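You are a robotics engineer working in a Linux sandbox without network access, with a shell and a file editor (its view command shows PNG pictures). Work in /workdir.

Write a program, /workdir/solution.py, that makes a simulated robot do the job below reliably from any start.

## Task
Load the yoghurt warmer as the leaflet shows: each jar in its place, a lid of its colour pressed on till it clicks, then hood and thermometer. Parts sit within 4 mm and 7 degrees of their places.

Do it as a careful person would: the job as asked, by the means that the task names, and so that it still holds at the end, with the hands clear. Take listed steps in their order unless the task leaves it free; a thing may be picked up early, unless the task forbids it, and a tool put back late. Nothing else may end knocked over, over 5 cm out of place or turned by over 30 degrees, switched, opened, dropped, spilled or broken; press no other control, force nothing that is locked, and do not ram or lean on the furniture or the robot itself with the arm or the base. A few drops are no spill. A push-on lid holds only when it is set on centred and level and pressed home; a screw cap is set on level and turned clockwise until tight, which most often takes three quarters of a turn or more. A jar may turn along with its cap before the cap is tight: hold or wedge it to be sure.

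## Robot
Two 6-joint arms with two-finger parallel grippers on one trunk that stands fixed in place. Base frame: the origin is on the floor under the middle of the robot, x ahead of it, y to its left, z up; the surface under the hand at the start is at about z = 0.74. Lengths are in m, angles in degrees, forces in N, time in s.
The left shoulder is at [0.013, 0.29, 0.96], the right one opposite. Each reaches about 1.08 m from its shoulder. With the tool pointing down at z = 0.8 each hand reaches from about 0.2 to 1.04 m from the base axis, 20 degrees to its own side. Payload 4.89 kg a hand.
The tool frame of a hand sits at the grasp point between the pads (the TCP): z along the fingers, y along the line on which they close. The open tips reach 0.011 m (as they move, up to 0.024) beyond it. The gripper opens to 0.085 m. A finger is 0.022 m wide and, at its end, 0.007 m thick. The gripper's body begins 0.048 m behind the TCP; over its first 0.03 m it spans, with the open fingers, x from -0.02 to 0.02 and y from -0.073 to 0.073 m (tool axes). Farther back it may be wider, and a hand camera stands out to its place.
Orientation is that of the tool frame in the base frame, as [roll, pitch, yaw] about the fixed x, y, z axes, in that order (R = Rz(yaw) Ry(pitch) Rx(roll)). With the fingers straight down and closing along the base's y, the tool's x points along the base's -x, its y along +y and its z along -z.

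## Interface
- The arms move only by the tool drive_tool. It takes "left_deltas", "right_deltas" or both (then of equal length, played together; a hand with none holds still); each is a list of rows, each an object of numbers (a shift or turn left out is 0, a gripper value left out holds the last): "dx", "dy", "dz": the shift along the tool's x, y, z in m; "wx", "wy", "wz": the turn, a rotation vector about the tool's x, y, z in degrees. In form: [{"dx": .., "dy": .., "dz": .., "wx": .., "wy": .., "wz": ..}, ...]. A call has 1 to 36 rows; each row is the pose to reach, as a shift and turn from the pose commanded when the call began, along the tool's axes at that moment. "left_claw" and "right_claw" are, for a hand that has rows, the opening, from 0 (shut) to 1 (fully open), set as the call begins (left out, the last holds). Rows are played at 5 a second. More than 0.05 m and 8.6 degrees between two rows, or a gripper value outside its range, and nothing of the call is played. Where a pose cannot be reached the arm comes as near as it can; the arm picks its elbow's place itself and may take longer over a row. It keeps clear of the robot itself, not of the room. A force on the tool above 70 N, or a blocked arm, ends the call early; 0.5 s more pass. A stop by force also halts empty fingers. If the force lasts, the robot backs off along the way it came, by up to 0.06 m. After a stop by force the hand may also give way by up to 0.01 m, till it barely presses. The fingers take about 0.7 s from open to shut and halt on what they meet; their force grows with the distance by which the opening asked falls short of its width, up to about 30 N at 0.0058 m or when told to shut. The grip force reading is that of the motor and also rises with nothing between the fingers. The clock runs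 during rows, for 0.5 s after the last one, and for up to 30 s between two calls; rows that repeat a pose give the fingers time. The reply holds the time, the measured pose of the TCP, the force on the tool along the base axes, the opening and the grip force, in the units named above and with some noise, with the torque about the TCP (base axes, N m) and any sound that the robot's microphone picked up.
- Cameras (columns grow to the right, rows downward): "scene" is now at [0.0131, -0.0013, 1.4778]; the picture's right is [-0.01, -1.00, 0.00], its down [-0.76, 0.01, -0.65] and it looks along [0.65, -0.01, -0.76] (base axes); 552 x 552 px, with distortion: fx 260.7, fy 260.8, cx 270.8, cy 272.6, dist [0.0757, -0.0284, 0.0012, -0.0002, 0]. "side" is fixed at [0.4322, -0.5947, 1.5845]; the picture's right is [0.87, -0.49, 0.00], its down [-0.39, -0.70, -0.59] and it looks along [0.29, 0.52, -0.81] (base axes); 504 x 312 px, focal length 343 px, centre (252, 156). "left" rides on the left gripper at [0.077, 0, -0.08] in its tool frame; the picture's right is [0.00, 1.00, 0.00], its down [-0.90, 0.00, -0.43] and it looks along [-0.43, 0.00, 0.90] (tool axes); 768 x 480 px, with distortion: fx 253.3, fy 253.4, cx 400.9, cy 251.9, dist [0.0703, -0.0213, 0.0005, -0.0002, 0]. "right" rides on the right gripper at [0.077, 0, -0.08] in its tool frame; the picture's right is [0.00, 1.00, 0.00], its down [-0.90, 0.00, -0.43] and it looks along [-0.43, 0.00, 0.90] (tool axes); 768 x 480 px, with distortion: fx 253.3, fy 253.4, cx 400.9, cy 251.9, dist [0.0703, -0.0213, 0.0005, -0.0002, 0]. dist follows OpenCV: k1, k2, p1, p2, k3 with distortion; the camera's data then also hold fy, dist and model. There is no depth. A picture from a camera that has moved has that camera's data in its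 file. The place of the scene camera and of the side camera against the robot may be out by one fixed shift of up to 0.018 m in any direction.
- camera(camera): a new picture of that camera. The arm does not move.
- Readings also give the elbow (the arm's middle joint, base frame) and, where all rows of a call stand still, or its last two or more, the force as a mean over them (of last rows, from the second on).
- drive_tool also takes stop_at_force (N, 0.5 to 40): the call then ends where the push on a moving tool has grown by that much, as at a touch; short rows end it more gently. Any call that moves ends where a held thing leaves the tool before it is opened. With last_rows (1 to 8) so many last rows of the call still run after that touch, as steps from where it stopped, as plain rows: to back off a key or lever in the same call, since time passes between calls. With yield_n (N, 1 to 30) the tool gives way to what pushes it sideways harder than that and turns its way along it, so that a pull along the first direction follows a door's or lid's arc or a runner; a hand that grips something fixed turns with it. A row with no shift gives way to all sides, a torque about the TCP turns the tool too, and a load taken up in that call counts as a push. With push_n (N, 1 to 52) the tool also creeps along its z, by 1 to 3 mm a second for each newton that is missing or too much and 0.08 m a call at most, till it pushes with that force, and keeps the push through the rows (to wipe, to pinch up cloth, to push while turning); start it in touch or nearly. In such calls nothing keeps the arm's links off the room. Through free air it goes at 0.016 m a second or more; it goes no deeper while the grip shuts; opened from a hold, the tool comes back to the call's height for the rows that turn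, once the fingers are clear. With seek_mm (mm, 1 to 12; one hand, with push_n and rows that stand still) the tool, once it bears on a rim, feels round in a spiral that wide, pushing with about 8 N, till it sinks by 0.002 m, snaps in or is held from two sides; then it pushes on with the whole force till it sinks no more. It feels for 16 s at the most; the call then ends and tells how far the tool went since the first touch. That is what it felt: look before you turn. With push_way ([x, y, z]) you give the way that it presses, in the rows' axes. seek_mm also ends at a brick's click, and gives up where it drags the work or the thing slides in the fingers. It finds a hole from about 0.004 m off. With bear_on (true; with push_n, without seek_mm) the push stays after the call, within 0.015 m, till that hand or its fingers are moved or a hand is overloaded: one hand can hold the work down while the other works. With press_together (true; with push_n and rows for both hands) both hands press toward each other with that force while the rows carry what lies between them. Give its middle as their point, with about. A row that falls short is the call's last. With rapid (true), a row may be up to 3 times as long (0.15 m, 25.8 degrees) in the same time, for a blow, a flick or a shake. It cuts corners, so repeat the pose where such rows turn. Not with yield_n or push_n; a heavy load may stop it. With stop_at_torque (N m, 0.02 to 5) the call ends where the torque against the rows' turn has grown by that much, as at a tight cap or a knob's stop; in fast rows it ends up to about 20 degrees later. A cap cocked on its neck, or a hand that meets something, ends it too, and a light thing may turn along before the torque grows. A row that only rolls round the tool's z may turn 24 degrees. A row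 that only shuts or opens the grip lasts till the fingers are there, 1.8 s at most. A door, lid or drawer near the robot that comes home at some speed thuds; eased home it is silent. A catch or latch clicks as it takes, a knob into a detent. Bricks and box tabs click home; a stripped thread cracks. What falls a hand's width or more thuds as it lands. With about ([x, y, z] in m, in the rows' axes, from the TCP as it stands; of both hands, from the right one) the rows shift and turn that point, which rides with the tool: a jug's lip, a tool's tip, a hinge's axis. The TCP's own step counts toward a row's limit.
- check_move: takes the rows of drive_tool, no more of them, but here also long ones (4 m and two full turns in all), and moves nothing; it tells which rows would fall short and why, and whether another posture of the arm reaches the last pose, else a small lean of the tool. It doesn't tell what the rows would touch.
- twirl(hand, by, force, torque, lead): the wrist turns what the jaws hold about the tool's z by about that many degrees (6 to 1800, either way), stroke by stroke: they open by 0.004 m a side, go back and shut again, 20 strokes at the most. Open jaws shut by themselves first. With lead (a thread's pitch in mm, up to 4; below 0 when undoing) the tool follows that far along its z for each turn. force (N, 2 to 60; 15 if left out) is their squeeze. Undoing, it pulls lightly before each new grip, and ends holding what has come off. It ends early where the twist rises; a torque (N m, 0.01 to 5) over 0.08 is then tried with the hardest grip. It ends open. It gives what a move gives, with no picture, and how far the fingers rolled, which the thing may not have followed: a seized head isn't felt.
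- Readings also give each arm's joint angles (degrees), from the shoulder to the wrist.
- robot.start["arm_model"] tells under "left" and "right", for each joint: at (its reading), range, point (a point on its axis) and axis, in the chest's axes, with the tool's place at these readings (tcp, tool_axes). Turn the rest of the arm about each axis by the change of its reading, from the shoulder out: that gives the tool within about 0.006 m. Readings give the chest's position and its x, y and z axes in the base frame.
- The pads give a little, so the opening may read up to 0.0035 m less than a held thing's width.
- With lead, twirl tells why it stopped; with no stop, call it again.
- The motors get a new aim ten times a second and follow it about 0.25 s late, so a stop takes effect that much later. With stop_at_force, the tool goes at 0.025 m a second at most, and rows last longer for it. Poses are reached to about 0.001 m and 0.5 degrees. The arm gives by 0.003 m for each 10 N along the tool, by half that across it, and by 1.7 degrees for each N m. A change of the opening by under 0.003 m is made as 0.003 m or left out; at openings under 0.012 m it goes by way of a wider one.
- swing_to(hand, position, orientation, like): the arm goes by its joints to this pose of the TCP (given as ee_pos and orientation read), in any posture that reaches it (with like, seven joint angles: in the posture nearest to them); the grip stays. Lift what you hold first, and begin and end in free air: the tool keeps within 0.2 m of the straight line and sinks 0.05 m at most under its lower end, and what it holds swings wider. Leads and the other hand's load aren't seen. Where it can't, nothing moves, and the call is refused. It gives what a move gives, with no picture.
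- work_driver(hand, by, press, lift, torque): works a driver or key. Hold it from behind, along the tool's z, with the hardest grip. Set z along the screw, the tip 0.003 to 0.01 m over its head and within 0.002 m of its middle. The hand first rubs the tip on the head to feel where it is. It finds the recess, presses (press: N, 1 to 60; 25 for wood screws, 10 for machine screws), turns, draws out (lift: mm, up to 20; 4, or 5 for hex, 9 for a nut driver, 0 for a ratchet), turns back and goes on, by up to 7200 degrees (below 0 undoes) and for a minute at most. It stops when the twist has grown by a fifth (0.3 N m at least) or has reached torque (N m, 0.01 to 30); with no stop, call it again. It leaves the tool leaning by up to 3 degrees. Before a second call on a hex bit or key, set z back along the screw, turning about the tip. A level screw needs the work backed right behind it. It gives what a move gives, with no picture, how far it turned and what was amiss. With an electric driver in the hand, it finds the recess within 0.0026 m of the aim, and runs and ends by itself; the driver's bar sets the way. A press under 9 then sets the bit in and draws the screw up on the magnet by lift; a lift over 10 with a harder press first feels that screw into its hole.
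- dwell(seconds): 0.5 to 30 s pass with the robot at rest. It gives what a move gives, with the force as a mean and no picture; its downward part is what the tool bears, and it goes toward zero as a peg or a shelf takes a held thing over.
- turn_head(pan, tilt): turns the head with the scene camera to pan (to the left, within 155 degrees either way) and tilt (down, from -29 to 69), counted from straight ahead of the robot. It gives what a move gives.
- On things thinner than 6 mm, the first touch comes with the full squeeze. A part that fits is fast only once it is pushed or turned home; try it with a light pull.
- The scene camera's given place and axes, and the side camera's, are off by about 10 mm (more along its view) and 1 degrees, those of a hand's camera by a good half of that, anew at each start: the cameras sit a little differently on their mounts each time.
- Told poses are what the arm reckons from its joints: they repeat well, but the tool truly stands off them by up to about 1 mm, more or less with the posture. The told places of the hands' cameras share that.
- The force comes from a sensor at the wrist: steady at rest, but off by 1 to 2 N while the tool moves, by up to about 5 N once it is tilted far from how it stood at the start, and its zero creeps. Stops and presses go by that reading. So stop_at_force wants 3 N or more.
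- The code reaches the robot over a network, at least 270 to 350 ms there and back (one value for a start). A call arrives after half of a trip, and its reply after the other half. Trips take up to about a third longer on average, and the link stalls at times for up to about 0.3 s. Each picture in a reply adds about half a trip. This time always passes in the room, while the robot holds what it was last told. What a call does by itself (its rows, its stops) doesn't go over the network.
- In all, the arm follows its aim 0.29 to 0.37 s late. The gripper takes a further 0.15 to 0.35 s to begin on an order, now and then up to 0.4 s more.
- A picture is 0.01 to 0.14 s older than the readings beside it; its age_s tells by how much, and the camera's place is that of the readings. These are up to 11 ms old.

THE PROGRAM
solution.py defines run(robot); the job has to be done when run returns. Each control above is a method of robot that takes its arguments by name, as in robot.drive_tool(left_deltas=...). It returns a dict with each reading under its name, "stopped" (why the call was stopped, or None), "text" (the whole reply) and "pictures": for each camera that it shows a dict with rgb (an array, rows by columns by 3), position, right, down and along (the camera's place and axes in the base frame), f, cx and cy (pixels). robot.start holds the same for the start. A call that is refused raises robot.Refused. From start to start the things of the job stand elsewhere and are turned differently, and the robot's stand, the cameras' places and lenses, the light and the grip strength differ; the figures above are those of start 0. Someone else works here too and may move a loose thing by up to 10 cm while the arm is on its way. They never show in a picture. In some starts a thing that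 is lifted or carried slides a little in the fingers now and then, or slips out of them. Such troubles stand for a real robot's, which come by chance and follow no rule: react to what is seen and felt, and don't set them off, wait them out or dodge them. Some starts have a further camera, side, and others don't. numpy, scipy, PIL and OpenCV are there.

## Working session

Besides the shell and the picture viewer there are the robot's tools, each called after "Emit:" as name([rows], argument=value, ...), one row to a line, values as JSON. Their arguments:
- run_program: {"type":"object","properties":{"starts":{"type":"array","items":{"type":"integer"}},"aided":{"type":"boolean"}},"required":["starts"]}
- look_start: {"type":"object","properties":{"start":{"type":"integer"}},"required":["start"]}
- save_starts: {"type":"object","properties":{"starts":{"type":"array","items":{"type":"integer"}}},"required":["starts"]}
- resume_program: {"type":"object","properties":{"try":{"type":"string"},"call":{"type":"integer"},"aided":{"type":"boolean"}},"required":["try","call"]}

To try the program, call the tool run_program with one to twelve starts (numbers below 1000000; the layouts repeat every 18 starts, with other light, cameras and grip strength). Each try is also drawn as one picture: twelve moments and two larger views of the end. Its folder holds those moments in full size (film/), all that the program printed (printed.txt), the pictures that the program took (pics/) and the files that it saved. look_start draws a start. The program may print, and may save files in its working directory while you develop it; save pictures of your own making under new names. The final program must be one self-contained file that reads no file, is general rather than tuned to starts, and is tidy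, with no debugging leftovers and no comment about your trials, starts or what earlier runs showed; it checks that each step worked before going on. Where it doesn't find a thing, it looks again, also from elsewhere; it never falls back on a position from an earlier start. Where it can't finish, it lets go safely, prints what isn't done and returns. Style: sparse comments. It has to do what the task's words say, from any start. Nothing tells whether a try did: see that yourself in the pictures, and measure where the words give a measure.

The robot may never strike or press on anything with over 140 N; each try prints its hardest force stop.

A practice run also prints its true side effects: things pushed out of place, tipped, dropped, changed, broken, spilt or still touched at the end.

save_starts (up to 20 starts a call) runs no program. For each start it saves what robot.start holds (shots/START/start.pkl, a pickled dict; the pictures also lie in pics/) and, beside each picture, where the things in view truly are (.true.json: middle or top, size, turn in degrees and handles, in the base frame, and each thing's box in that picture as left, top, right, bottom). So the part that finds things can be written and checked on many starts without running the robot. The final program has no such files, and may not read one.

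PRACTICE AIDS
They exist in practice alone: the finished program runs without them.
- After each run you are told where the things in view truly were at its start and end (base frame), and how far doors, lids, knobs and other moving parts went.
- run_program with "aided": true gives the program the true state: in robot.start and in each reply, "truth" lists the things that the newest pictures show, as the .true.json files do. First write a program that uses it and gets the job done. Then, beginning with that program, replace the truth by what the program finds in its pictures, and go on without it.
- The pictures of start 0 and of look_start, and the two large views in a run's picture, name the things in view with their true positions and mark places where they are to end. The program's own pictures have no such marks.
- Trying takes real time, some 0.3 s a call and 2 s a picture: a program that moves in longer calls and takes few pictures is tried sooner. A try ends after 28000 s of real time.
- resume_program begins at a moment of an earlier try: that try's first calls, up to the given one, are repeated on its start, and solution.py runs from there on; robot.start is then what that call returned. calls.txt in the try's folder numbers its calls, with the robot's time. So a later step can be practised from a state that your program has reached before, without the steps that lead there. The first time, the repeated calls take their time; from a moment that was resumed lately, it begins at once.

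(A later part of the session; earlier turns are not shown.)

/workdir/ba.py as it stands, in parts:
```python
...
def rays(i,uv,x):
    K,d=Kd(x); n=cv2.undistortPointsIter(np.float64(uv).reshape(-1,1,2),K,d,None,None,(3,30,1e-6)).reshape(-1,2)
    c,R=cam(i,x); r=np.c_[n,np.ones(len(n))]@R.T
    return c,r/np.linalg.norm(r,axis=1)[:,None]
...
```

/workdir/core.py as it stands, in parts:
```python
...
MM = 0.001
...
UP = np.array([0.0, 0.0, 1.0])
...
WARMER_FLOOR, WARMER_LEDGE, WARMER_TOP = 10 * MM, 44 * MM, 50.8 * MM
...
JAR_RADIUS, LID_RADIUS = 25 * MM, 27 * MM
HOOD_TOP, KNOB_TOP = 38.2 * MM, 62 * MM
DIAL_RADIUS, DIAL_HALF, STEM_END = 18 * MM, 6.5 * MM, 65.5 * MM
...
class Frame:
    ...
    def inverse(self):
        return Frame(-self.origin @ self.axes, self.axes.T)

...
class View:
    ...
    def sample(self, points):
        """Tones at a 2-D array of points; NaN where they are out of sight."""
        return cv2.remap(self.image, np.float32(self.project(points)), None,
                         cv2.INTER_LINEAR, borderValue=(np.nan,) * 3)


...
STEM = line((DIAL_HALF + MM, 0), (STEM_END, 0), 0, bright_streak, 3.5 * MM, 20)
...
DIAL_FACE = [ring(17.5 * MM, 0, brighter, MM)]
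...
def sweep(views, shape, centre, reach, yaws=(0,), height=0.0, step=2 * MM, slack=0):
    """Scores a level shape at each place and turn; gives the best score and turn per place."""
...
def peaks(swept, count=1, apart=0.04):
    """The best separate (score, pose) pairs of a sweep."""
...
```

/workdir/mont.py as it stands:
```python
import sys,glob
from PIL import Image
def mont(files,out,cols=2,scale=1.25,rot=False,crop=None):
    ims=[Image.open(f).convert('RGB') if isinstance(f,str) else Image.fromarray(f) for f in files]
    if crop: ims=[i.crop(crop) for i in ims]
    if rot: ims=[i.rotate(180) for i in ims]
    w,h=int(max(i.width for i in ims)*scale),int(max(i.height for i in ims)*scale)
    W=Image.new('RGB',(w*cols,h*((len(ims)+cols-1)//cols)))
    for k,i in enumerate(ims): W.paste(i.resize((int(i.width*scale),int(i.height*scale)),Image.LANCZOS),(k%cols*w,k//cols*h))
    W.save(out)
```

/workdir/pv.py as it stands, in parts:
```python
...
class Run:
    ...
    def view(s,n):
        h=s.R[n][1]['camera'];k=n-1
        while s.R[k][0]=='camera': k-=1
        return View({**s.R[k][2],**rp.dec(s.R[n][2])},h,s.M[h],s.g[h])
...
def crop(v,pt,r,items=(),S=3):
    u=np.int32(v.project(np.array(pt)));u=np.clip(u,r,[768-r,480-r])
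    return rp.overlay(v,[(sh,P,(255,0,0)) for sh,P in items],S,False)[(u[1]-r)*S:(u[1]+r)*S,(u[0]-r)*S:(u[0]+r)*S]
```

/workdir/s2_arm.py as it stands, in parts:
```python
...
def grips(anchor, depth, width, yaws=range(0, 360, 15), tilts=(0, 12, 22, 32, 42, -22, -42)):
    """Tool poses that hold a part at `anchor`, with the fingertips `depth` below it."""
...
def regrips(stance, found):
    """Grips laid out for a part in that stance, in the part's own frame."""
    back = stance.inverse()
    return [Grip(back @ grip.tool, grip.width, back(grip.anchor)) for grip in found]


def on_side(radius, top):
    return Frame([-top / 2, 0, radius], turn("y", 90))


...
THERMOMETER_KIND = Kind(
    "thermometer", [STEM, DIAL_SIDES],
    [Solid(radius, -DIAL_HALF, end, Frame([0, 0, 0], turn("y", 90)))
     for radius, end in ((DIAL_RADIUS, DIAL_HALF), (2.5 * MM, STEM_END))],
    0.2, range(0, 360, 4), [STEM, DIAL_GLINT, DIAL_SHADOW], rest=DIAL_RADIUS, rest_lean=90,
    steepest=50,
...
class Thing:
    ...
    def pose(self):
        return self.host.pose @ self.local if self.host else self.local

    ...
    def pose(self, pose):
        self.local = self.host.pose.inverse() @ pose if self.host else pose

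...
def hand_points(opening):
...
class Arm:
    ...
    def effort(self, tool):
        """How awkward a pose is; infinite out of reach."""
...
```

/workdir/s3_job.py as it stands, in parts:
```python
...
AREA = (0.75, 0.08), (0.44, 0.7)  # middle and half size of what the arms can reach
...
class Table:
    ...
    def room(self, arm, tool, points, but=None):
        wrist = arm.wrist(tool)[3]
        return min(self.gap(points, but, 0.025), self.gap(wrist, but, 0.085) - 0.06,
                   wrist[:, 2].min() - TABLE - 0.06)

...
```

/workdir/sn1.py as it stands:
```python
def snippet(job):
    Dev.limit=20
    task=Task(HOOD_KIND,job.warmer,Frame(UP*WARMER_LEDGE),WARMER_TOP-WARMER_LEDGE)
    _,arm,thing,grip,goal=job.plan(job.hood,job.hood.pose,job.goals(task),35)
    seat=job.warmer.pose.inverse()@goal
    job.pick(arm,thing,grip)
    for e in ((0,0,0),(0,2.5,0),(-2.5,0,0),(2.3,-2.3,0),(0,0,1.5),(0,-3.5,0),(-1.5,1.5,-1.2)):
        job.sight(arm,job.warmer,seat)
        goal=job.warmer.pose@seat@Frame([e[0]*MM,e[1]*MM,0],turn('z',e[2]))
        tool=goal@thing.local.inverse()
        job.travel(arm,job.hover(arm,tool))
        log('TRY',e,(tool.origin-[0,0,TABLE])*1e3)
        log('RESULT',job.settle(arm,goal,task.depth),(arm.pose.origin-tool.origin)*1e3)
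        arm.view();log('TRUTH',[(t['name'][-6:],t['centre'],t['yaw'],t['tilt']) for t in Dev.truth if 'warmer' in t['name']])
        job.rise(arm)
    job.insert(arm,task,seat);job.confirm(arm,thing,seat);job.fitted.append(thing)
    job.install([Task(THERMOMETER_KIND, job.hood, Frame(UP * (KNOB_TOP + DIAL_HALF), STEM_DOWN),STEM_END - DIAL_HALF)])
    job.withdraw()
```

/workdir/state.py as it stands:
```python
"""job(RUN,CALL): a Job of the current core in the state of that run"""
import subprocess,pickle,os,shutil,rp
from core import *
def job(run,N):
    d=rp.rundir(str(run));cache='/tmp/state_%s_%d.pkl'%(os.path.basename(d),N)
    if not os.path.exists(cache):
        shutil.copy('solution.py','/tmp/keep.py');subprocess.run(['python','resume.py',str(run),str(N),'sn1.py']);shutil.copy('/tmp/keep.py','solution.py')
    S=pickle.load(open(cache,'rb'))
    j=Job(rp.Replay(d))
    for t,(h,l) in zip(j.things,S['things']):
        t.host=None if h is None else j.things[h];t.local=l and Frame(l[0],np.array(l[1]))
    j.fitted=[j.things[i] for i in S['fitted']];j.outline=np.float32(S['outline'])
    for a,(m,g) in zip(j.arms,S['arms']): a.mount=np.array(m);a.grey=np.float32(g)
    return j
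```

```bash
cd /workdir && for s in 0 1 2 3; do echo "== $s"; grep -E "INJECT|MISHAP|examine |RUMMAGE|rummage|PICK|SET_DOWN|PLAN_RELAY" runs/021_start$s/log.txt | sed 's/  */ /g' | cut -c1-150 | head -70; done
```

```text
== 0
PICK left rack grip(w15 lean0) cpu37
MISHAP the rack does not sit in its place
PICK left rack grip(w15 lean0) cpu55
PICK left green jar grip(w50 lean0) cpu56
PICK right purple jar grip(w50 lean0) cpu58
INJECT purple jar
MISHAP the purple jar slipped out of the fingers
RUMMAGE [12] purple jar cpu73
 examine 0.45 [ 735.3 -256. 801.2] y89.7 tilt170 purple jar at [ 735.6 -258.4 762.3]
 examine 0.48 [ 735.6 -256.1 800.9] y79.7 tilt171 purple jar at [ 735. -255. 788.]
 examine 0.00 None purple jar at [ 765. -260. 748.]
 examine 0.00 None purple jar at [ 725. -255. 838.]
 examine 0.00 None purple jar at [ 740. -300. 858.]
RUMMAGE [12] purple jar cpu96
 examine 0.00 None purple jar at [ 886.8 -306.4 762.3]
 examine 0.00 None purple jar at [ 880. -310. 748.]
 examine 0.00 None purple jar at [ 880. -305. 798.]
 examine 0.00 None purple jar at [ 860. -325. 858.]
 examine 0.00 None purple jar at [ 930. -310. 748.]
PLAN_RELAY purple jar [24] cpu121
PICK right purple jar grip(w50 lean42) cpu123
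 examine 0.47 [ 735.8 -256.2 800.8] y76.0 tilt172 purple jar at [ 735. -259.3 778.8]
SET_DOWN right [ 511.6 -154.9 765. ] y-10.3 tilt90 cpu128
PLAN_RELAY purple jar [24] cpu128
PICK right purple jar grip(w50 lean48) cpu130
 examine 0.52 [ 509.1 -153.6 765. ] y-7.1 tilt90 purple jar at [ 533.5 -158.8 765. ]
SET_DOWN right [ 540. -160. 740.] y-10.3 cpu135
PICK left purple jar grip(w50 lean0) cpu136
MISHAP the purple jar slipped out of the fingers
RUMMAGE [12] purple jar cpu153
 examine 0.72 [ 540.2 -159.6 740. ] y0.0 purple jar at [ 541.2 -162.4 762.3]
RUMMAGE [12] purple jar cpu158
 examine 0.67 [ 898.4 -389. 740. ] y0.0 purple jar at [ 901.2 -392.8 762.3]
PICK left purple jar grip(w50 lean0) cpu165
PICK right purple jar grip(w50 lean0) cpu167
PICK right green jar grip(w50 lean0) cpu168
PICK right white jar grip(w50 lean0) cpu169
PICK right white jar grip(w50 lean22) cpu169
PICK right purple lid grip(w54 lean0) cpu172
PICK right purple lid grip(w54 lean0) cpu174
PICK right green lid grip(w54 lean0) cpu177
PICK right green lid grip(w54 lean0) cpu178
PICK right white lid grip(w54 lean0) cpu179
PICK right white lid grip(w54 lean0) cpu180
PICK left hood grip(w28 lean0) cpu180
INJECT hood
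MISHAP the hood slipped out of the fingers
RUMMAGE [12] hood cpu189
 examine 0.66 [591.7 290.2 740.7] y82.6 hood at [591.6 291.2 790.2]
PICK left hood grip(w28 lean0) cpu202
PICK left thermometer grip(w36 lean45) cpu204
INJECT thermometer
MISHAP the thermometer slipped out of the fingers
RUMMAGE [12] thermometer cpu210
 examine 0.00 None thermometer at [699.6 -76. 840.2]
 examine 0.00 None thermometer at [776.4 -80.8 840.2]
 examine 0.00 None thermometer at [639.6 -71.2 840.2]
 examine 0.00 None thermometer at [634.8 108.8 840.2]
 examine 0.00 None thermometer at [625.2 20. 840.2]
MISHAP no thermometer is in sight
RUMMAGE [12] thermometer cpu243
 examine 0.00 None thermometer at [706.8 -68.8 840.2]
 examine 0.00 None thermometer at [774. -73.6 840.2]
 examine 0.00 None thermometer at [625.2 -64. 840.2]
 examine 0.00 None thermometer at [632.4 63.2 840.2]
 examine 0.61 [ 658.9 -126.1 760.5] y75.4 tilt16 thermometer at [ 656.4 -131.2 758. ]
PLAN_RELAY thermometer [24] cpu268
PICK right thermometer grip(w36 lean15) cpu269
 examine 0.62 [ 658.7 -126.1 760.8] y75.0 tilt16 thermometer at [ 658.9 -126.2 760.2]
SET_DOWN right [ 600. -160. 758.] y180.0 cpu273
== 1
PICK left rack grip(w15 lean0) cpu37
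PICK left green jar grip(w50 lean0) cpu39
PICK left white jar grip(w50 lean0) cpu41
PICK left green jar grip(w50 lean0) cpu43
PICK right purple jar grip(w50 lean0) cpu44
PICK right white jar grip(w50 lean0) cpu45
PICK right purple jar grip(w50 lean0) cpu45
INJECT purple jar
MISHAP the purple jar slipped out of the fingers
RUMMAGE [12] purple jar cpu58
 examine 0.52 [576.5 140. 805.4] y-2.4 tilt137 purple jar at [555. 140. 788.]
 examine 0.49 [575.8 140.8 805.6] y-1.5 tilt139 purple jar at [570. 135. 838.]
 examine 0.00 None purple jar at [580. 180. 858.]
 examine 0.47 [579.6 139.5 804.2] y-2.5 tilt128 purple jar at [535. 170. 828.]
 examine 0.00 None purple jar at [530. 105. 838.]
PLAN_RELAY purple jar [24] cpu81
PICK left purple jar grip(w50 lean42) cpu84
 examine 0.53 [576.8 139.9 804.8] y-2.7 tilt136 purple jar at [561.4 140.7 789. ]
SET_DOWN left [681.3 -20.4 765. ] y-137.4 tilt90 cpu88
PLAN_RELAY purple jar [24] cpu89
PICK left purple jar grip(w50 lean42) cpu91
 examine 0.52 [678.5 -16.6 765. ] y-141.3 tilt90 purple jar at [664.8 -35.6 765. ]
SET_DOWN left [690. -70. 740.] y-47.4 cpu96
PICK left purple jar grip(w50 lean0) cpu96
PICK left white lid grip(w54 lean0) cpu99
PICK left green lid grip(w54 lean0) cpu102
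PICK left purple lid grip(w54 lean0) cpu104
PICK left purple lid grip(w54 lean0) cpu105
PICK left green lid grip(w54 lean0) cpu106
PICK right white lid grip(w54 lean0) cpu107
PICK left hood grip(w28 lean0) cpu107
PLAN_RELAY thermometer [24] cpu108
PICK left thermometer grip(w15 lean0) cpu109
SET_DOWN left [450. 20. 758.] y135.0 cpu109
INJECT thermometer
MISHAP the thermometer slipped out of the fingers
RUMMAGE [12] thermometer cpu114
 examine 0.00 None thermometer at [490.8 166.4 840.2]
 examine 0.64 [451.6 3.2 759.8] y-83.2 tilt15 thermometer at [450. 0.8 758. ]
PLAN_RELAY thermometer [24] cpu127
PICK left thermometer grip(w15 lean0) cpu127
 examine 0.63 [451.4 3.5 759. ] y-82.8 tilt14 thermometer at [451.6 3.3 759.5]
SET_DOWN left [450. -10. 758.] y135.0 cpu131
PICK left thermometer grip(w36 lean45) cpu131
== 2
PICK left rack grip(w15 lean0) cpu37
PICK right green jar grip(w50 lean0) cpu39
INJECT green jar
MISHAP the green jar slipped out of the fingers
RUMMAGE [12] green jar cpu56
 examine 0.85 [969.9 -70.1 740. ] y0.0 green jar at [968.4 -68.8 762.3]
RUMMAGE [12] green jar cpu59
 examine 0.58 [759.8 52.6 798.1] y159.3 tilt90 green jar at [745. 50. 788.]
PLAN_RELAY green jar [24] cpu64
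PICK left green jar grip(w50 lean90) cpu67
 examine 0.58 [760.4 52.4 797. ] y161.6 tilt90 green jar at [738.2 58. 798.1]
SET_DOWN left [ 627. -110.2 765. ] y159.3 tilt90 cpu71
PLAN_RELAY green jar [24] cpu72
PICK left green jar grip(w50 lean48) cpu74
 examine 0.58 [ 627.2 -109.7 765. ] y161.4 tilt90 green jar at [ 606.1 -102.3 765. ]
SET_DOWN left [600. -70. 740.] y84.3 cpu78
PICK left green jar grip(w50 lean0) cpu80
PICK left white jar grip(w50 lean0) cpu81
INJECT white jar
MISHAP the white jar slipped out of the fingers
RUMMAGE [12] white jar cpu95
 examine 0.73 [ 613.2 -289.7 740. ] y0.0 white jar at [ 613.2 -292. 762.3]
RUMMAGE [12] green jar cpu100
 examine 0.85 [969.6 -69.7 740. ] y0.0 green jar at [968.4 -68.8 762.3]
RUMMAGE [12] white jar cpu103
 examine 0.72 [745.8 63.5 766.5] y1.4 tilt49 white jar at [760. 65. 798.]
PLAN_RELAY white jar [24] cpu108
MISHAP no hand can take the white jar
RUMMAGE [12] white jar cpu145
 examine 0.74 [ 613.2 -289.4 740. ] y0.0 white jar at [ 613.2 -289.6 762.3]
RUMMAGE [12] green jar cpu150
 examine 0.85 [969.7 -70.2 740. ] y0.0 green jar at [968.4 -68.8 762.3]
RUMMAGE [12] white jar cpu153
 examine 0.72 [746.2 63.6 766.5] y1.2 tilt48 white jar at [760. 65. 798.]
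PLAN_RELAY white jar [24] cpu159
MISHAP no hand can take the white jar
RUMMAGE [12] white jar cpu198
 examine 0.74 [ 613.2 -289.5 740. ] y0.0 white jar at [ 613.2 -292. 762.3]
RUMMAGE [12] green jar cpu204
 examine 0.86 [969.3 -69.7 740. ] y0.0 green jar at [968.4 -68.8 762.3]
RUMMAGE [12] white jar cpu206
 examine 0.72 [746.2 63.5 766.5] y1.3 tilt48 white jar at [760. 65. 798.]
PLAN_RELAY white jar [24] cpu212
MISHAP no hand can take the white jar
RUMMAGE [12] white jar cpu250
 examine 0.73 [ 613. -289.6 740. ] y0.0 white jar at [ 613.2 -289.6 762.3]
RUMMAGE [12] green jar cpu256
 examine 0.85 [969.3 -69.7 740. ] y0.0 green jar at [968.4 -68.8 762.3]
RUMMAGE [12] white jar cpu258
 examine 0.72 [746.3 63.4 766. ] y1.7 tilt48 white jar at [760. 65. 798.]
PLAN_RELAY white jar [24] cpu264
MISHAP no hand can take the white jar
RUMMAGE [12] white jar cpu300
 examine 0.73 [ 613.2 -289.5 740. ] y0.0 white jar at [ 613.2 -289.6 762.3]
RUMMAGE [12] green jar cpu305
 examine 0.85 [969.5 -69.7 740. ] y0.0 green jar at [968.4 -68.8 762.3]
RUMMAGE [12] white jar cpu308
 examine 0.71 [746.1 63.3 766.3] y1.3 tilt48 white jar at [760. 65. 798.]
PLAN_RELAY white jar [24] cpu313
MISHAP no hand can take the white jar
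== 3
PICK left rack grip(w15 lean0) cpu37
INJECT rack
MISHAP the rack slipped out of the fingers
RUMMAGE [12] rack cpu54
 examine 0.78 [790.7 406.9 770.2] y88.2 tilt16 rack at [790. 445. 778.]
PLAN_RELAY rack [2] cpu71
PICK left rack grip(w15 lean0) cpu71
 examine 0.79 [790.7 407. 770. ] y88.1 tilt16 rack at [790.9 412. 790.6]
SET_DOWN left [810. 530. 740.] y88.2 cpu85
PICK left rack grip(w15 lean0) cpu85
PICK left green jar grip(w50 lean0) cpu87
INJECT green jar
MISHAP the green jar slipped out of the fingers
RUMMAGE [12] green jar cpu103
 examine 0.85 [ 809.9 -200. 740. ] y0.0 green jar at [ 810. -200.8 762.3]
RUMMAGE [12] green jar cpu108
 examine 0.69 [701.5 186. 772. ] y88.5 tilt64 green jar at [710. 220. 768.]
PLAN_RELAY green jar [24] cpu113
PICK left green jar grip(w50 lean62) cpu115
 examine 0.69 [701.6 185.8 771.7] y88.8 tilt63 green jar at [702. 206.1 781.8]
MISHAP something is in the way of the green jar
RUMMAGE [12] green jar cpu134
 examine 0.85 [ 810. -199.6 740. ] y0.0 green jar at [ 810. -200.8 762.3]
RUMMAGE [12] green jar cpu139
 examine 0.69 [698.8 185.6 772.6] y87.9 tilt64 green jar at [710. 210. 788.]
PLAN_RELAY green jar [24] cpu145
PICK left green jar grip(w50 lean62) cpu147
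 examine 0.69 [699. 185.9 771.8] y88.3 tilt63 green jar at [699.6 205.6 782.5]
MISHAP something is in the way of the green jar
RUMMAGE [12] green jar cpu166
 examine 0.85 [ 809.7 -200. 740. ] y0.0 green jar at [ 810. -200.8 762.3]
RUMMAGE [12] green jar cpu171
 examine 0.66 [695. 185.9 771.6] y86.7 tilt63 green jar at [705. 195. 788.]
PLAN_RELAY green jar [24] cpu177
MISHAP no hand can take the green jar
RUMMAGE [12] green jar cpu205
 examine 0.85 [ 809.4 -200. 740. ] y0.0 green jar at [ 810. -200.8 762.3]
RUMMAGE [12] green jar cpu210
 examine 0.68 [695.7 185.6 771.8] y87.2 tilt64 green jar at [700. 220. 768.]
PLAN_RELAY green jar [24] cpu215
PICK left green jar grip(w50 lean62) cpu218
 examine 0.70 [695.8 185.7 771.4] y87.5 tilt63 green jar at [696.7 205.6 781.8]
MISHAP something is in the way of the green jar
RUMMAGE [12] green jar cpu240
 examine 0.85 [ 809.5 -200. 740. ] y0.0 green jar at [ 810. -200.8 762.3]
RUMMAGE [12] green jar cpu246
 examine 0.70 [692.4 185.5 771.9] y86.0 tilt63 green jar at [685. 210. 778.]
PLAN_RELAY green jar [24] cpu251
PICK left green jar grip(w50 lean62) cpu253
 examine 0.70 [692.5 185.6 771.9] y86.4 tilt63 green jar at [693.8 205.4 782. ]
MISHAP something is in the way of the green jar
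```

```bash
cd /workdir && cat rp.py | head -60; cat seg.sh; grep -n "PICK left green jar grip(w50 lean62)" runs/021_start3/log.txt | head -1; n=$(grep -n "PICK left green jar grip(w50 lean62)" runs/021_start3/log.txt | head -1 | cut -d: -f1); sed -n "$n,$((n+28))p" runs/021_start3/log.txt | sed 's/  */ /g' | cut -c1-200
```

```text
"""rp.py RUN n1 n2 ... : replays the run's own program, draws the fits made after those picture calls into v/a.png"""
import sys,pickle,cv2,numpy as np,glob,importlib.util
from mont import mont
def records(d):
    f=open(d+'/rec.pkl','rb');out=[]
    while True:
        try: out.append(pickle.load(f))
        except EOFError: return out
def dec(r): return {**r,'pictures':{c:{**p,'rgb':cv2.imdecode(p['rgb'],1)} for c,p in r['pictures'].items()}}
class Replay:
    Refused=ZeroDivisionError
    def __init__(s,d,last=1e9): s.R=records(d);s.start=s.R[0];s.i=0;s.last=last
    def __getattr__(s,name):
        def call(**k):
            s.i+=1
            if s.i>s.last: raise SystemExit
            n,_,r=s.R[s.i];assert n==name,(s.i,n,name);return dec(r)
        return call
def module(d):
    sp=importlib.util.spec_from_file_location('m',d+'/solution.py');m=importlib.util.module_from_spec(sp);sys.modules['m']=m;sp.loader.exec_module(m);return m
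def overlay(v,items,S=2,mask=True):
    im=v.picture['rgb'].copy()
    if mask: im[np.isnan(v.image[...,0]),2]+=20
    im=cv2.resize(im,None,fx=S,fy=S,interpolation=cv2.INTER_CUBIC)
    for shape,pose,c in items:
        for e in shape:
            for u in (v.project(pose(e.points))+.5)*S: cv2.circle(im,(int(u[0]),int(u[1])),1,c,-1)
    return im
def rundir(a): return sorted(glob.glob(f'runs/*_start{a}'))[-1] if a.isdigit() else 'runs/'+a
if __name__=='__main__':
    raw=sys.argv[1]=='raw'
    if raw: del sys.argv[1]
    d=rundir(sys.argv[1]);ns=list(map(int,sys.argv[2:]))
    if raw:
        R=records(d);mont([list(dec(R[n][2])['pictures'].values())[0]['rgb'] for n in ns],'v/a.png',cols=min(2,len(ns)),scale=1,rot=True);sys.exit()
    m=module(d);D={}
    def hook(views,shape,pose,r):
        if m.Dev.n in ns: D.setdefault(m.Dev.n,(views[-1],[]))[1].append((shape,r.pose,(255,0,0)))
    m.Dev.hook=hook
    try: m.run(Replay(d,max(ns)),False)
    except SystemExit: pass
    mont([overlay(*D[n],mask=False) for n in ns if n in D],'v/a.png',cols=min(2,len(ns)),scale=.55,rot=True)
#!/bin/bash
# seg.sh START from to : compact log between call numbers
d=$(ls -d /workdir/runs/*_start$1 | tail -1)
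echo "== $d"; awk -v a=$2 -v b=$3 '{ if (match($0,/#[0-9]+/)) n=substr($0,RSTART+1,RLENGTH-1)+0; if (n>=a && n<=b) print }' $d/log.txt | grep -v "${4:-~}" | grep -v "_claw': [01]\.[1-9]\|_claw': 1.0\|ADVANCE" | sed "s/  */ /g; s/ None//; s/ cpu.*//; s/{'force': 5}//; s/{'ush_n': 10.*touch':/SEEK/" | cut -c1-200
336:PICK left green jar grip(w50 lean62) cpu115
PICK left green jar grip(w50 lean62) cpu115
 #206~ t501 l [778.6 206.6 161.9] F [-0.2 -0.5 -0.1] w85.2 
 #207 pic left
 #208~ t504 l [760.8 145.6 132. ] F [0.2 0.2 0.3] w85.2 
 #209 pic left
 #210~ t508 l [651.2 156.7 131.7] F [-0.1 -0.6 1.1] w85.2 
 #211 pic left
 #212~ t510 l [761. 266.5 131.5] F [ 0.1 -0.2 0.5] w85.2 
 #213 pic left
 #214~ t513 l [804.7 129.5 131.8] F [-0.4 -0.3 0.4] w85.2 
 #215 pic left
 examine 0.69 [701.6 185.8 771.7] y88.8 tilt63 green jar at [702. 206.1 781.8]
 #216~ t520 l [701.9 209.7 116.7] F [-0.2 -0.1 0.9] w85.2 
 #217 t522 l [701.8 209.9 116.9] F [-0.4 -0.2 0.8] w56.4 {'_claw': 0.66} 
 #218 t526 l [702.8 210.1 57.6] F [ 0. -0.2 1.5] w56.4 {'force': 5} touch
MISHAP something is in the way of the green jar
FREE_HANDS cpu119
 #219~ t527 r [ 419.8 -619. 330.4] F [-0.1 0.3 -0.3] w85.2 
 #220 t529 l [702.6 210.1 57.4] F [2.2 1.1 0.1] w63.9 {'_claw': 0.75} 
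 #221~ t531 l [701.9 210.1 117.8] F [ 0.1 -0.5 0.3] w64.4 
SURVEY cpu119
 #222~ t535 l [419.6 620. 330.1] F [-0.3 0. 0.1] w64.4 
 #223~ t538 r [ 500. -329. 320.2] F [-0.3 -0.2 0.2] w85.2 
 #224 pic right
 #225~ t540 r [ 699.9 -349.2 318.8] F [-0.2 -0.2 0.2] w85.2 
 #226 pic right
 #227~ t544 r [ 879.9 -329.5 318.6] F [0.5 0.3 0.5] w85.2 
 #228 pic right
 #229~ t546 r [840.2 -99. 319.5] F [ 1. -0.5 0.3] w85.2 
```

```bash
cd /workdir && OMP_NUM_THREADS=1 python rp.py raw 3 207 209 211 213; cp v/a.png v/b.png; grep -n -B11 "examine 0.72 \[745.8" runs/021_start2/log.txt | grep pic
```

```text
409-  #251 pic left
411-  #253 pic left
413-  #255 pic left
415-  #257 pic left
417-  #259 pic left
```

View /workdir/v/b.png

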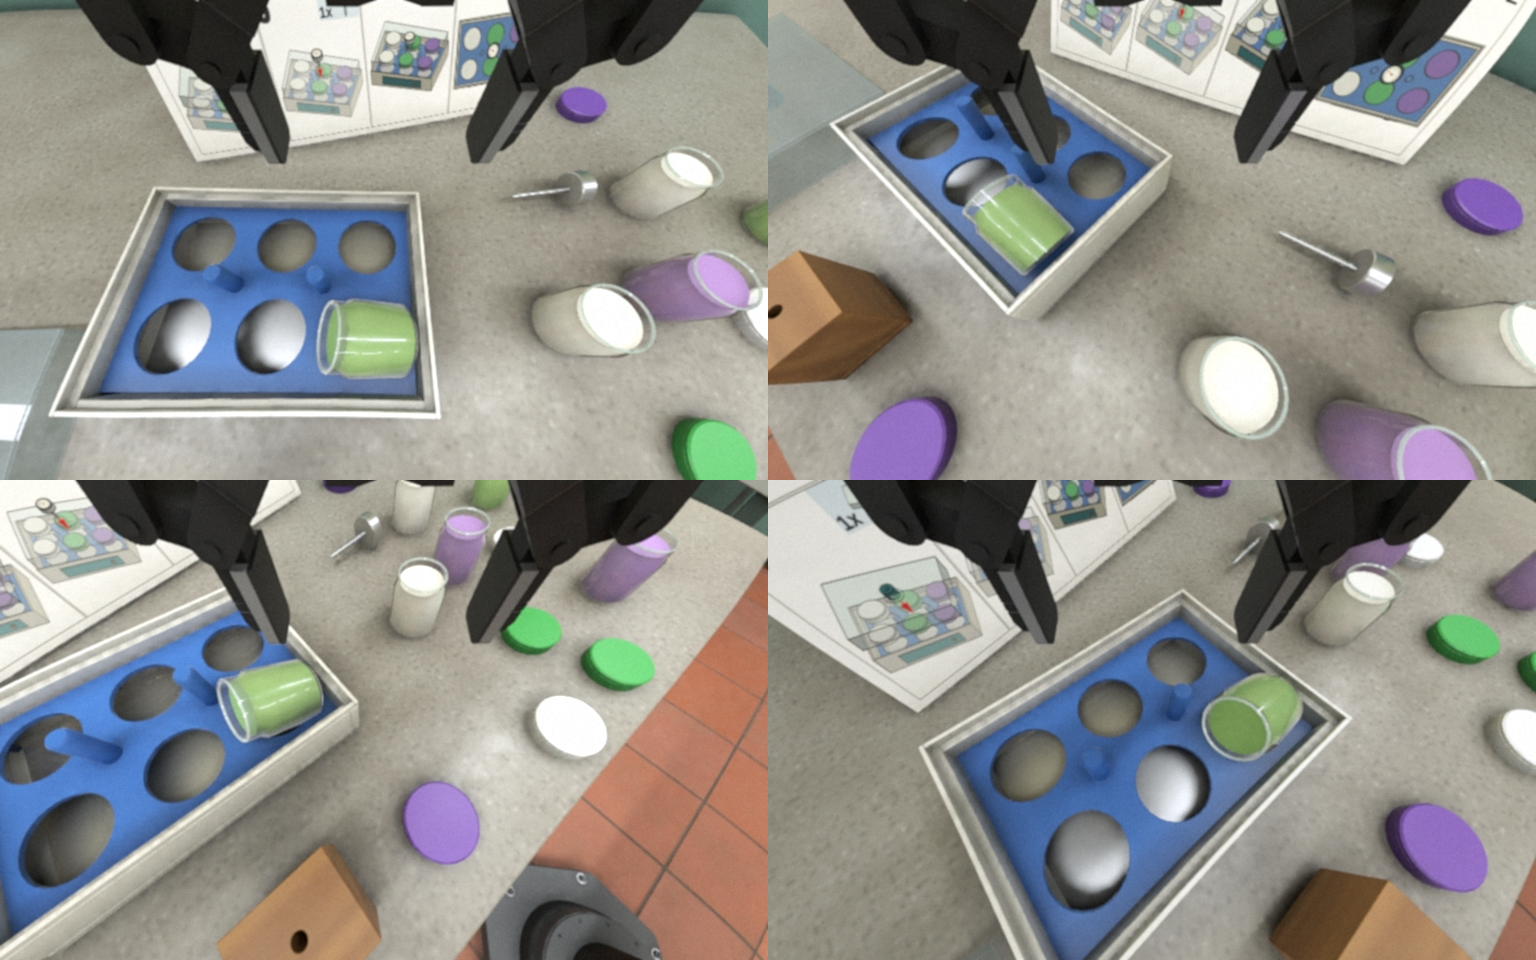

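```bash
cd /workdir && cat > t26.py <<'E'
from state import *
import sys
np.set_printoptions(precision=3,suppress=True)
for run,call in ((2,259),(3,204)):
    j=job('021_start%d'%run,call)
    t=[t for t in j.jars if t.pose and t.upset][0]
    print(run,t.kind.name,(j.warmer.pose.inverse()@t.pose).origin,(j.warmer.pose.inverse()@t.pose).axes[:,2],j.rack.local.origin,j.rack.local.yaw)
    arm=j.arms[1]
    for h in (0.012,0.02,0.029,0.038):
      for depth in (0.014,0.008,0.004):
        G=regrips(on_side(JAR_RADIUS,2*h),grips(UP*JAR_RADIUS,depth,0.05,(0,180),range(-42,43,14)))
        out=[]
        for g in G:
            tool=t.pose@g.tool
            if arm.effort(tool)<np.inf: out.append((round(1e3*j.room(arm,tool,tool(hand_points(.056)),t),1),round(tool.lean)))
        print(h,depth,sorted(out)[::-1][:4])
    out=[]
    for g in t.kind.grips:
        tool=t.pose@g.tool
        if arm.effort(tool)<np.inf: out.append((round(1e3*j.room(arm,tool,tool(hand_points(.056)),t),1),round(tool.lean),round(g.tool.lean)))
    print('now',sorted(out)[::-1][:4])
E
OMP_NUM_THREADS=1 python t26.py 2>&1 | sed 's/np.float64//g' | tail -40
```

```text
Setback: the green jar slipped out of the fingers.
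Setback: the white jar slipped out of the fingers.
state after call 259
Setback: the rack slipped out of the fingers.
Setback: the green jar slipped out of the fingers.
state after call 205
2 white jar [0.071 0.02  0.026] [0.119 0.74  0.662] [ 0.    -0.001  0.01 ] 179.67735164930892
0.012 0.014 [((0.0), 41), ((0.0), 27), ((0.0), 13), ((0.0), 1)]
0.012 0.008 [((0.0), 41), ((0.0), 27), ((0.0), 13), ((0.0), 1)]
0.012 0.004 [((0.7), 13), ((0.6), 1), ((0.0), 41), ((0.0), 27)]
0.02 0.014 [((0.0), 41), ((0.0), 27), ((0.0), 13), ((0.0), 1)]
0.02 0.008 [((0.0), 41), ((0.0), 27), ((0.0), 13), ((0.0), 1)]
0.02 0.004 [((0.5), 13), ((0.0), 41), ((0.0), 27), ((0.0), 1)]
0.029 0.014 [((0.0), 41), ((0.0), 27), ((0.0), 13), ((0.0), 1)]
0.029 0.008 [((0.0), 41), ((0.0), 27), ((0.0), 13), ((0.0), 1)]
0.029 0.004 [((0.0), 55), ((0.0), 41), ((0.0), 27), ((0.0), 13)]
0.038 0.014 [((0.0), 55), ((0.0), 41), ((0.0), 27), ((0.0), 13)]
0.038 0.008 [((0.0), 55), ((0.0), 41), ((0.0), 27), ((0.0), 13)]
0.038 0.004 [((2.6), 1), ((1.6), 13), ((0.2), 27), ((0.0), 55)]
now [((0.0), 41, 90), ((0.0), 31, 22), ((0.0), 28, 22), ((0.0), 27, 76)]
3 green jar [-0.097  0.038  0.032] [ 0.899 -0.005  0.439] [-0.002 -0.     0.01 ] 0.15617537567081868
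0.012 0.014 [((0.0), 54), ((0.0), 54), ((0.0), 40), ((0.0), 40)]
0.012 0.008 [((1.0), 2), ((1.0), 2), ((0.0), 54), ((0.0), 54)]
0.012 0.004 [((1.1), 16), ((1.1), 16), ((1.0), 12), ((1.0), 12)]
0.02 0.014 [((0.0), 54), ((0.0), 54), ((0.0), 40), ((0.0), 40)]
0.02 0.008 [((1.1), 16), ((1.1), 16), ((1.1), 2), ((1.1), 2)]
0.02 0.004 [((1.2), 16), ((1.2), 16), ((1.2), 2), ((1.2), 2)]
0.029 0.014 [((1.1), 2), ((1.1), 2), ((0.1), 16), ((0.1), 16)]
0.029 0.008 [((1.2), 16), ((1.2), 16), ((1.1), 12), ((1.1), 12)]
0.029 0.004 [((2.2), 16), ((2.2), 16), ((2.2), 2), ((2.2), 2)]
0.038 0.014 [((1.2), 16), ((1.2), 16), ((1.2), 12), ((1.2), 12)]
0.038 0.008 [((2.3), 2), ((2.3), 2), ((2.1), 16), ((2.1), 16)]
0.038 0.004 [((2.4), 16), ((2.4), 16), ((2.3), 12), ((2.3), 12)]
now [((1.1), 2, 62), ((1.1), 2, 62), ((0.1), 16, 48), ((0.1), 16, 48)]
```

```bash
cd /workdir && n=$(grep -n "MISHAP the rack does not" runs/021_start0/log.txt | head -1 | cut -d: -f1); sed -n "$((n-42)),$((n))p" runs/021_start0/log.txt | sed 's/  */ /g' | cut -c1-200
```

```text
 spot None thermometer [ 626 -163 62]
ADVANCE [1] cpu37
PICK left rack grip(w15 lean0) cpu37
 #49~ t140 l [875.3 418.4 93.3] F [ 0.8 -0.8 0. ] w85.1 
 #50 pic left
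 ~peaks [0.7]
 fit s0.94 v0.81 [ 0. -0. -0.4] [-0.1 0.2 -0.3]
 #51~ t142 l [875.4 419. 98.4] F [ 0.2 -0.3 -0.3] w85.1 
 #52 t144 l [875.5 419. 98.4] F [ 0.2 -0.4 -0.3] w39.2 {'_claw': 0.46} 
 #53 t147 l [875.5 418.9 48.9] F [ 1. -0.1 0.3] w39.2 {'force': 5} 
 #54 t150 l [875.5 418.9 49. ] F [0.5 0. 0.4] w14.1 {'_claw': 0.04} 
 #55~ t152 l [875.4 418.8 132.4] F [ 0.4 0. -1.3] w14.1 
INSERT left rack on warmer [ 0. 0. 10.] y0.0 cpu37
 #56~ t158 l [758.9 -98.4 131.8] F [ 0.6 0. -1.1] w14.1 
 #57 pic left
 load s0.97/0.97 [-0. -0.4 0.1] [-0. -0. -0.] err [-0.4 -0.8 -0.8] yaw -0.1 tilt 0
 #58~ t162 l [774. 120.9 132.3] F [ 0.4 -0.7 -0.7] w14.1 
 #59 pic left
 load s0.96/0.96 [ 0. -0.2 -0. ] [-0. -0. -0.] err [-0.3 -0.5 -0.3] yaw -0.1 tilt 0
 ~peaks [0.29]
 fit s0.38 v0.30 [-0.3 0.4 0. ] [ 0. 0. -0.]
 find_warmer True err [-1.2 -0.8 0.4] yaw -1.0 tilt 0
 #60~ t165 l [784.4 10.2 131.5] F [ 0.4 0.3 -0.8] w14.1 
 #61 t171 l [785.1 10.1 74. ] F [ 0.8 -0.1 0.3] w14.1 {'force': 5} touch
 #62 t173 l [785.2 10.6 72.5] F [0.8 0.7 1.6] w14.1 {'force': 10} touch
 #63~ t176 l [784.7 11.9 105.4] F [ 0.3 -0.3 -1.2] w14.1 
 #64 t181 l [784.7 12.3 64. ] F [ 0.3 -0.4 0.5] w14.1 {'force': 5} touch
 #65 t182 l [784.7 12.3 64.1] F [ 0.7 -0.5 0.3] w20.8 {'_claw': 0.25} 
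 #66~ t184 l [784.5 12.4 112.1] F [ 0.3 -0.2 -0.5] w20.8 
CONFIRM left rack [ 0. 0. 10.] y0.0 cpu37
 #67 t187 l [784.5 12.4 112.1] F [ 0.6 -0.4 -0.3] w85.1 {'_claw': 1.0} 
 #68 pic left
 fit s0.80 v0.81 [-1.8 0.9 7.7] [-0.2 4.5 0.3]
 #69~ t190 l [780.1 -13.4 138.3] F [ 0.5 0.1 -0.2] w85.1 
 #70 pic left
 fit s0.70 v0.89 [-1.9 0.9 7.8] [-0.2 4.5 0.3]
 #71~ t192 l [820.6 27.3 158.6] F [ 0.3 -0.4 -0.6] w85.1 
 #72 pic left
 fit s0.68 v0.80 [-1.6 0.5 7. ] [-0.6 4.8 0.2]
 #73~ t195 l [820.2 -0.7 157.7] F [ 0.5 -0.3 -0.2] w85.1 
 #74 pic left
 fit s0.68 v0.83 [-1.7 1.1 6.7] [0.2 4.6 0.4]
MISHAP the rack does not sit in its place
```

```bash
cd /workdir && cat pv.py | head -40; grep -n -B30 "RUMMAGE \[12\] thermometer" runs/021_start0/log.txt | grep -E "pic|SURVEY|RUMM" | sed 's/  */ /g' | tr '\n' ';' | cut -c1-900; echo; grep -n -A1 "SURVEY" runs/021_start0/log.txt | tail -6 | cut -c1-60;  grep -n -A1 "SURVEY" runs/021_start1/log.txt | tail -3 | cut -c1-60; grep -A1 "RUMMAGE \[12\] thermometer" runs/021_start[01]/log.txt | grep peaks
```

```text
"""offline access to recorded views with the current core"""
from core import *
import rp,re,sys
from mont import mont
from functools import lru_cache
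cv2.setNumThreads(1)
np.set_printoptions(precision=1,suppress=True,linewidth=170)
class Run:
    def __init__(s,d):
        s.d=rp.rundir(str(d));s.R=rp.records(s.d);s.log=open(s.d+'/log.txt').read()
        s.pics=[n for n in range(1,len(s.R)) if s.R[n][0]=='camera']
        m=re.search(r'^STATE=(.*)$',open(s.d+'/solution.py').read(),re.M)
        if m:
            A=eval(m.group(1))['arms'];s.M={h:np.array(a[0]) for h,a in zip(('right','left'),A)};s.g={h:np.float32(a[1]) for h,a in zip(('right','left'),A)};return
        c=[np.array(x.split(),float)*MM for x in re.findall(r'cal \[(.*?)\]',s.log)];s.M={'right':c[-2],'left':c[-1]}
        s.pics=[n for n in range(1,len(s.R)) if s.R[n][0]=='camera'];s.g={h:None for h in s.M}
        for h in s.M: s.g[h]=np.median([table_grey(rp.dec(s.R[n][2])['pictures'][h]) for n in [n for n in s.pics if s.R[n][1]['camera']==h][:6]],0)
    def view(s,n):
        h=s.R[n][1]['camera'];k=n-1
        while s.R[k][0]=='camera': k-=1
        return View({**s.R[k][2],**rp.dec(s.R[n][2])},h,s.M[h],s.g[h])
    def truth(s,n,name,near=None):
        c=[t for t in s.R[n][2]['truth'] if name in t['name']]
        if near is None: near=np.array(s.R[n-1][2][s.R[n][1]['camera']+'_ee_pos'])
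        t=min(c,key=lambda t:length(t['centre']-near))
        return Frame(np.array(t['centre'])-UP*t['size'][2]/2,turn('z',t['yaw'])),t
    def after(s,pat): return [int(x) for x in re.findall(pat+r'[\s\S]*?#(\d+) pic',s.log)]
def crop(v,pt,r,items=(),S=3):
    u=np.int32(v.project(np.array(pt)));u=np.clip(u,r,[768-r,480-r])
    return rp.overlay(v,[(sh,P,(255,0,0)) for sh,P in items],S,False)[(u[1]-r)*S:(u[1]+r)*S,(u[0]-r)*S:(u[0]+r)*S]
1244- #778 pic right;1249- #780 pic right;1251- #782 pic right;1257- #785 pic left;1260- #788 pic right;1266- #791 pic left;1268- #793 pic left;1273:RUMMAGE [12] thermometer cpu210;1380- #882 pic right;1386- #885 pic left;1389- #888 pic right;1394- #890 pic right;1397- #893 pic left;1403- #896 pic right;1405- #898 pic right;1410:RUMMAGE [12] thermometer cpu243;

--
1200:SURVEY cpu205
1201-  #743~ t1814 l [419.5 619.6 329.5] F [ 0.4 -1.4 -0.7] 
--
1337:SURVEY cpu237
1338-  #848~ t2053 l [420.2 619.5 330.4] F [ 0.5 -1.7 -1. ] 
--
787:SURVEY cpu109
788-  #459~ t1069 l [419.4 619.8 330. ] F [ 0.5  0.1 -0.1] w
runs/021_start0/log.txt-    ~peaks [0.42, 0.39, 0.38, 0.34, 0.33, 0.32, 0.31, 0.3, 0.3, 0.29, 0.28, 0.26]
runs/021_start0/log.txt-    ~peaks [0.36, 0.36, 0.36, 0.34, 0.34, 0.33, 0.33, 0.32, 0.31, 0.3, 0.28, 0.28]
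runs/021_start1/log.txt-    ~peaks [0.44, 0.43, 0.43, 0.43, 0.35, 0.35, 0.34, 0.33, 0.33, 0.3, 0.3, 0.29]
```

```bash
cd /workdir && cat > t27.py <<'E'
from pv import *
r=Run('021_start0')
ns=[n for n in r.pics if n>743][:12]
print(ns)
V=[r.view(n) for n in ns]
p=[.665,-.10,.755]
mont([crop(v,p,50,S=3) for v in V if not np.isnan(v.sample(np.array([[p]]))).any()],'v/a.png',cols=5,scale=1,rot=True)
kind=THERMOMETER_KIND
for shape,yaws,h in ((DIAL_FACE,[0],2*DIAL_HALF),(kind.coarse,kind.yaws,kind.rest),(kind.coarse,kind.yaws,0.012),([STEM],kind.yaws,0.01)):
  for base in (0,WARMER_LEDGE+HOOD_TOP):
    print(len(shape),h,base,[('%.2f'%s,np.int32(P.xy*1e3).tolist()) for s,P in peaks(sweep(V,shape,*AREA,yaws,base+h,2.4*MM),6,.05)])
E
OMP_NUM_THREADS=1 python t27.py; sed -n 1230,1273p runs/021_start0/log.txt | grep -v "#" | sed 's/  */ /g' | cut -c1-150
```

```text
[745, 747, 749, 751, 753, 755, 759, 761, 763, 765, 767, 769]
1 0.013000000000000001 0 [('0.38', [939, 267]), ('0.37', [927, -121]), ('0.30', [658, -126]), ('0.30', [584, 75]), ('0.26', [929, -71]), ('0.25', [510, -606])]
1 0.013000000000000001 0.0822 [('0.29', [478, 413]), ('0.29', [934, -47]), ('0.26', [478, -330]), ('0.25', [416, 344]), ('0.25', [634, -63]), ('0.25', [481, 178])]
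3 0.018000000000000002 0 [('0.39', [673, -59]), ('0.31', [728, -59]), ('0.30', [656, -131]), ('0.28', [798, -63]), ('0.27', [642, 87]), ('0.23', [639, 15])]
3 0.018000000000000002 0.0822 [('0.42', [673, -73]), ('0.39', [776, -80]), ('0.36', [726, -78]), ('0.33', [620, -66]), ('0.33', [634, 108]), ('0.33', [625, 20])]
3 0.012 0 [('0.37', [675, -59]), ('0.33', [663, -135]), ('0.29', [745, -59]), ('0.25', [824, -63]), ('0.25', [644, 80]), ('0.23', [637, 8])]
3 0.012 0.0822 [('0.42', [687, -73]), ('0.38', [759, -78]), ('0.35', [622, -68]), ('0.33', [632, 104]), ('0.33', [627, 34]), ('0.28', [625, -18])]
1 0.01 0 [('0.37', [745, -59]), ('0.36', [678, -54]), ('0.32', [639, 3]), ('0.32', [642, 72]), ('0.31', [829, -63]), ('0.30', [435, -164])]
1 0.01 0.0822 [('0.55', [697, -73]), ('0.54', [764, -78]), ('0.48', [627, 34]), ('0.47', [625, -37]), ('0.46', [632, 94]), ('0.35', [814, -78])]
 find_warmer True err [-0.2 -1.7 0.4] yaw -0.4 tilt 0
 ~peaks [0.65]
 ~peaks [0.3, 0.22, 0.22, 0.2, 0.2]
 ~peaks [0.46]
 fit s0.42 v1.00 [ 1.5 -0.3 0. ] [0. 0. 1.5]
 examine_thermometer None 
 ~peaks [0.27]
 fit s0.08 v1.00 [ 1.8 -4.2 0. ] [0. 0. 3.2]
 examine_thermometer None 
 ~peaks [0.22]
 fit s0.17 v0.91 [0.5 6.8 0. ] [ 0. 0. -5.7]
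 examine_thermometer None 
 ~peaks [0.19]
 fit s0.08 v0.97 [1.8 4.3 0. ] [ 0. 0. -5.7]
 examine_thermometer None 
 ~peaks [0.2]
 fit s0.08 v1.00 [-2.6 3.2 0. ] [ 0. 0. -2.2]
 examine_thermometer None 
 spot None block [574 68 0]; thermometer NONE
RUMMAGE [12] thermometer cpu210
```

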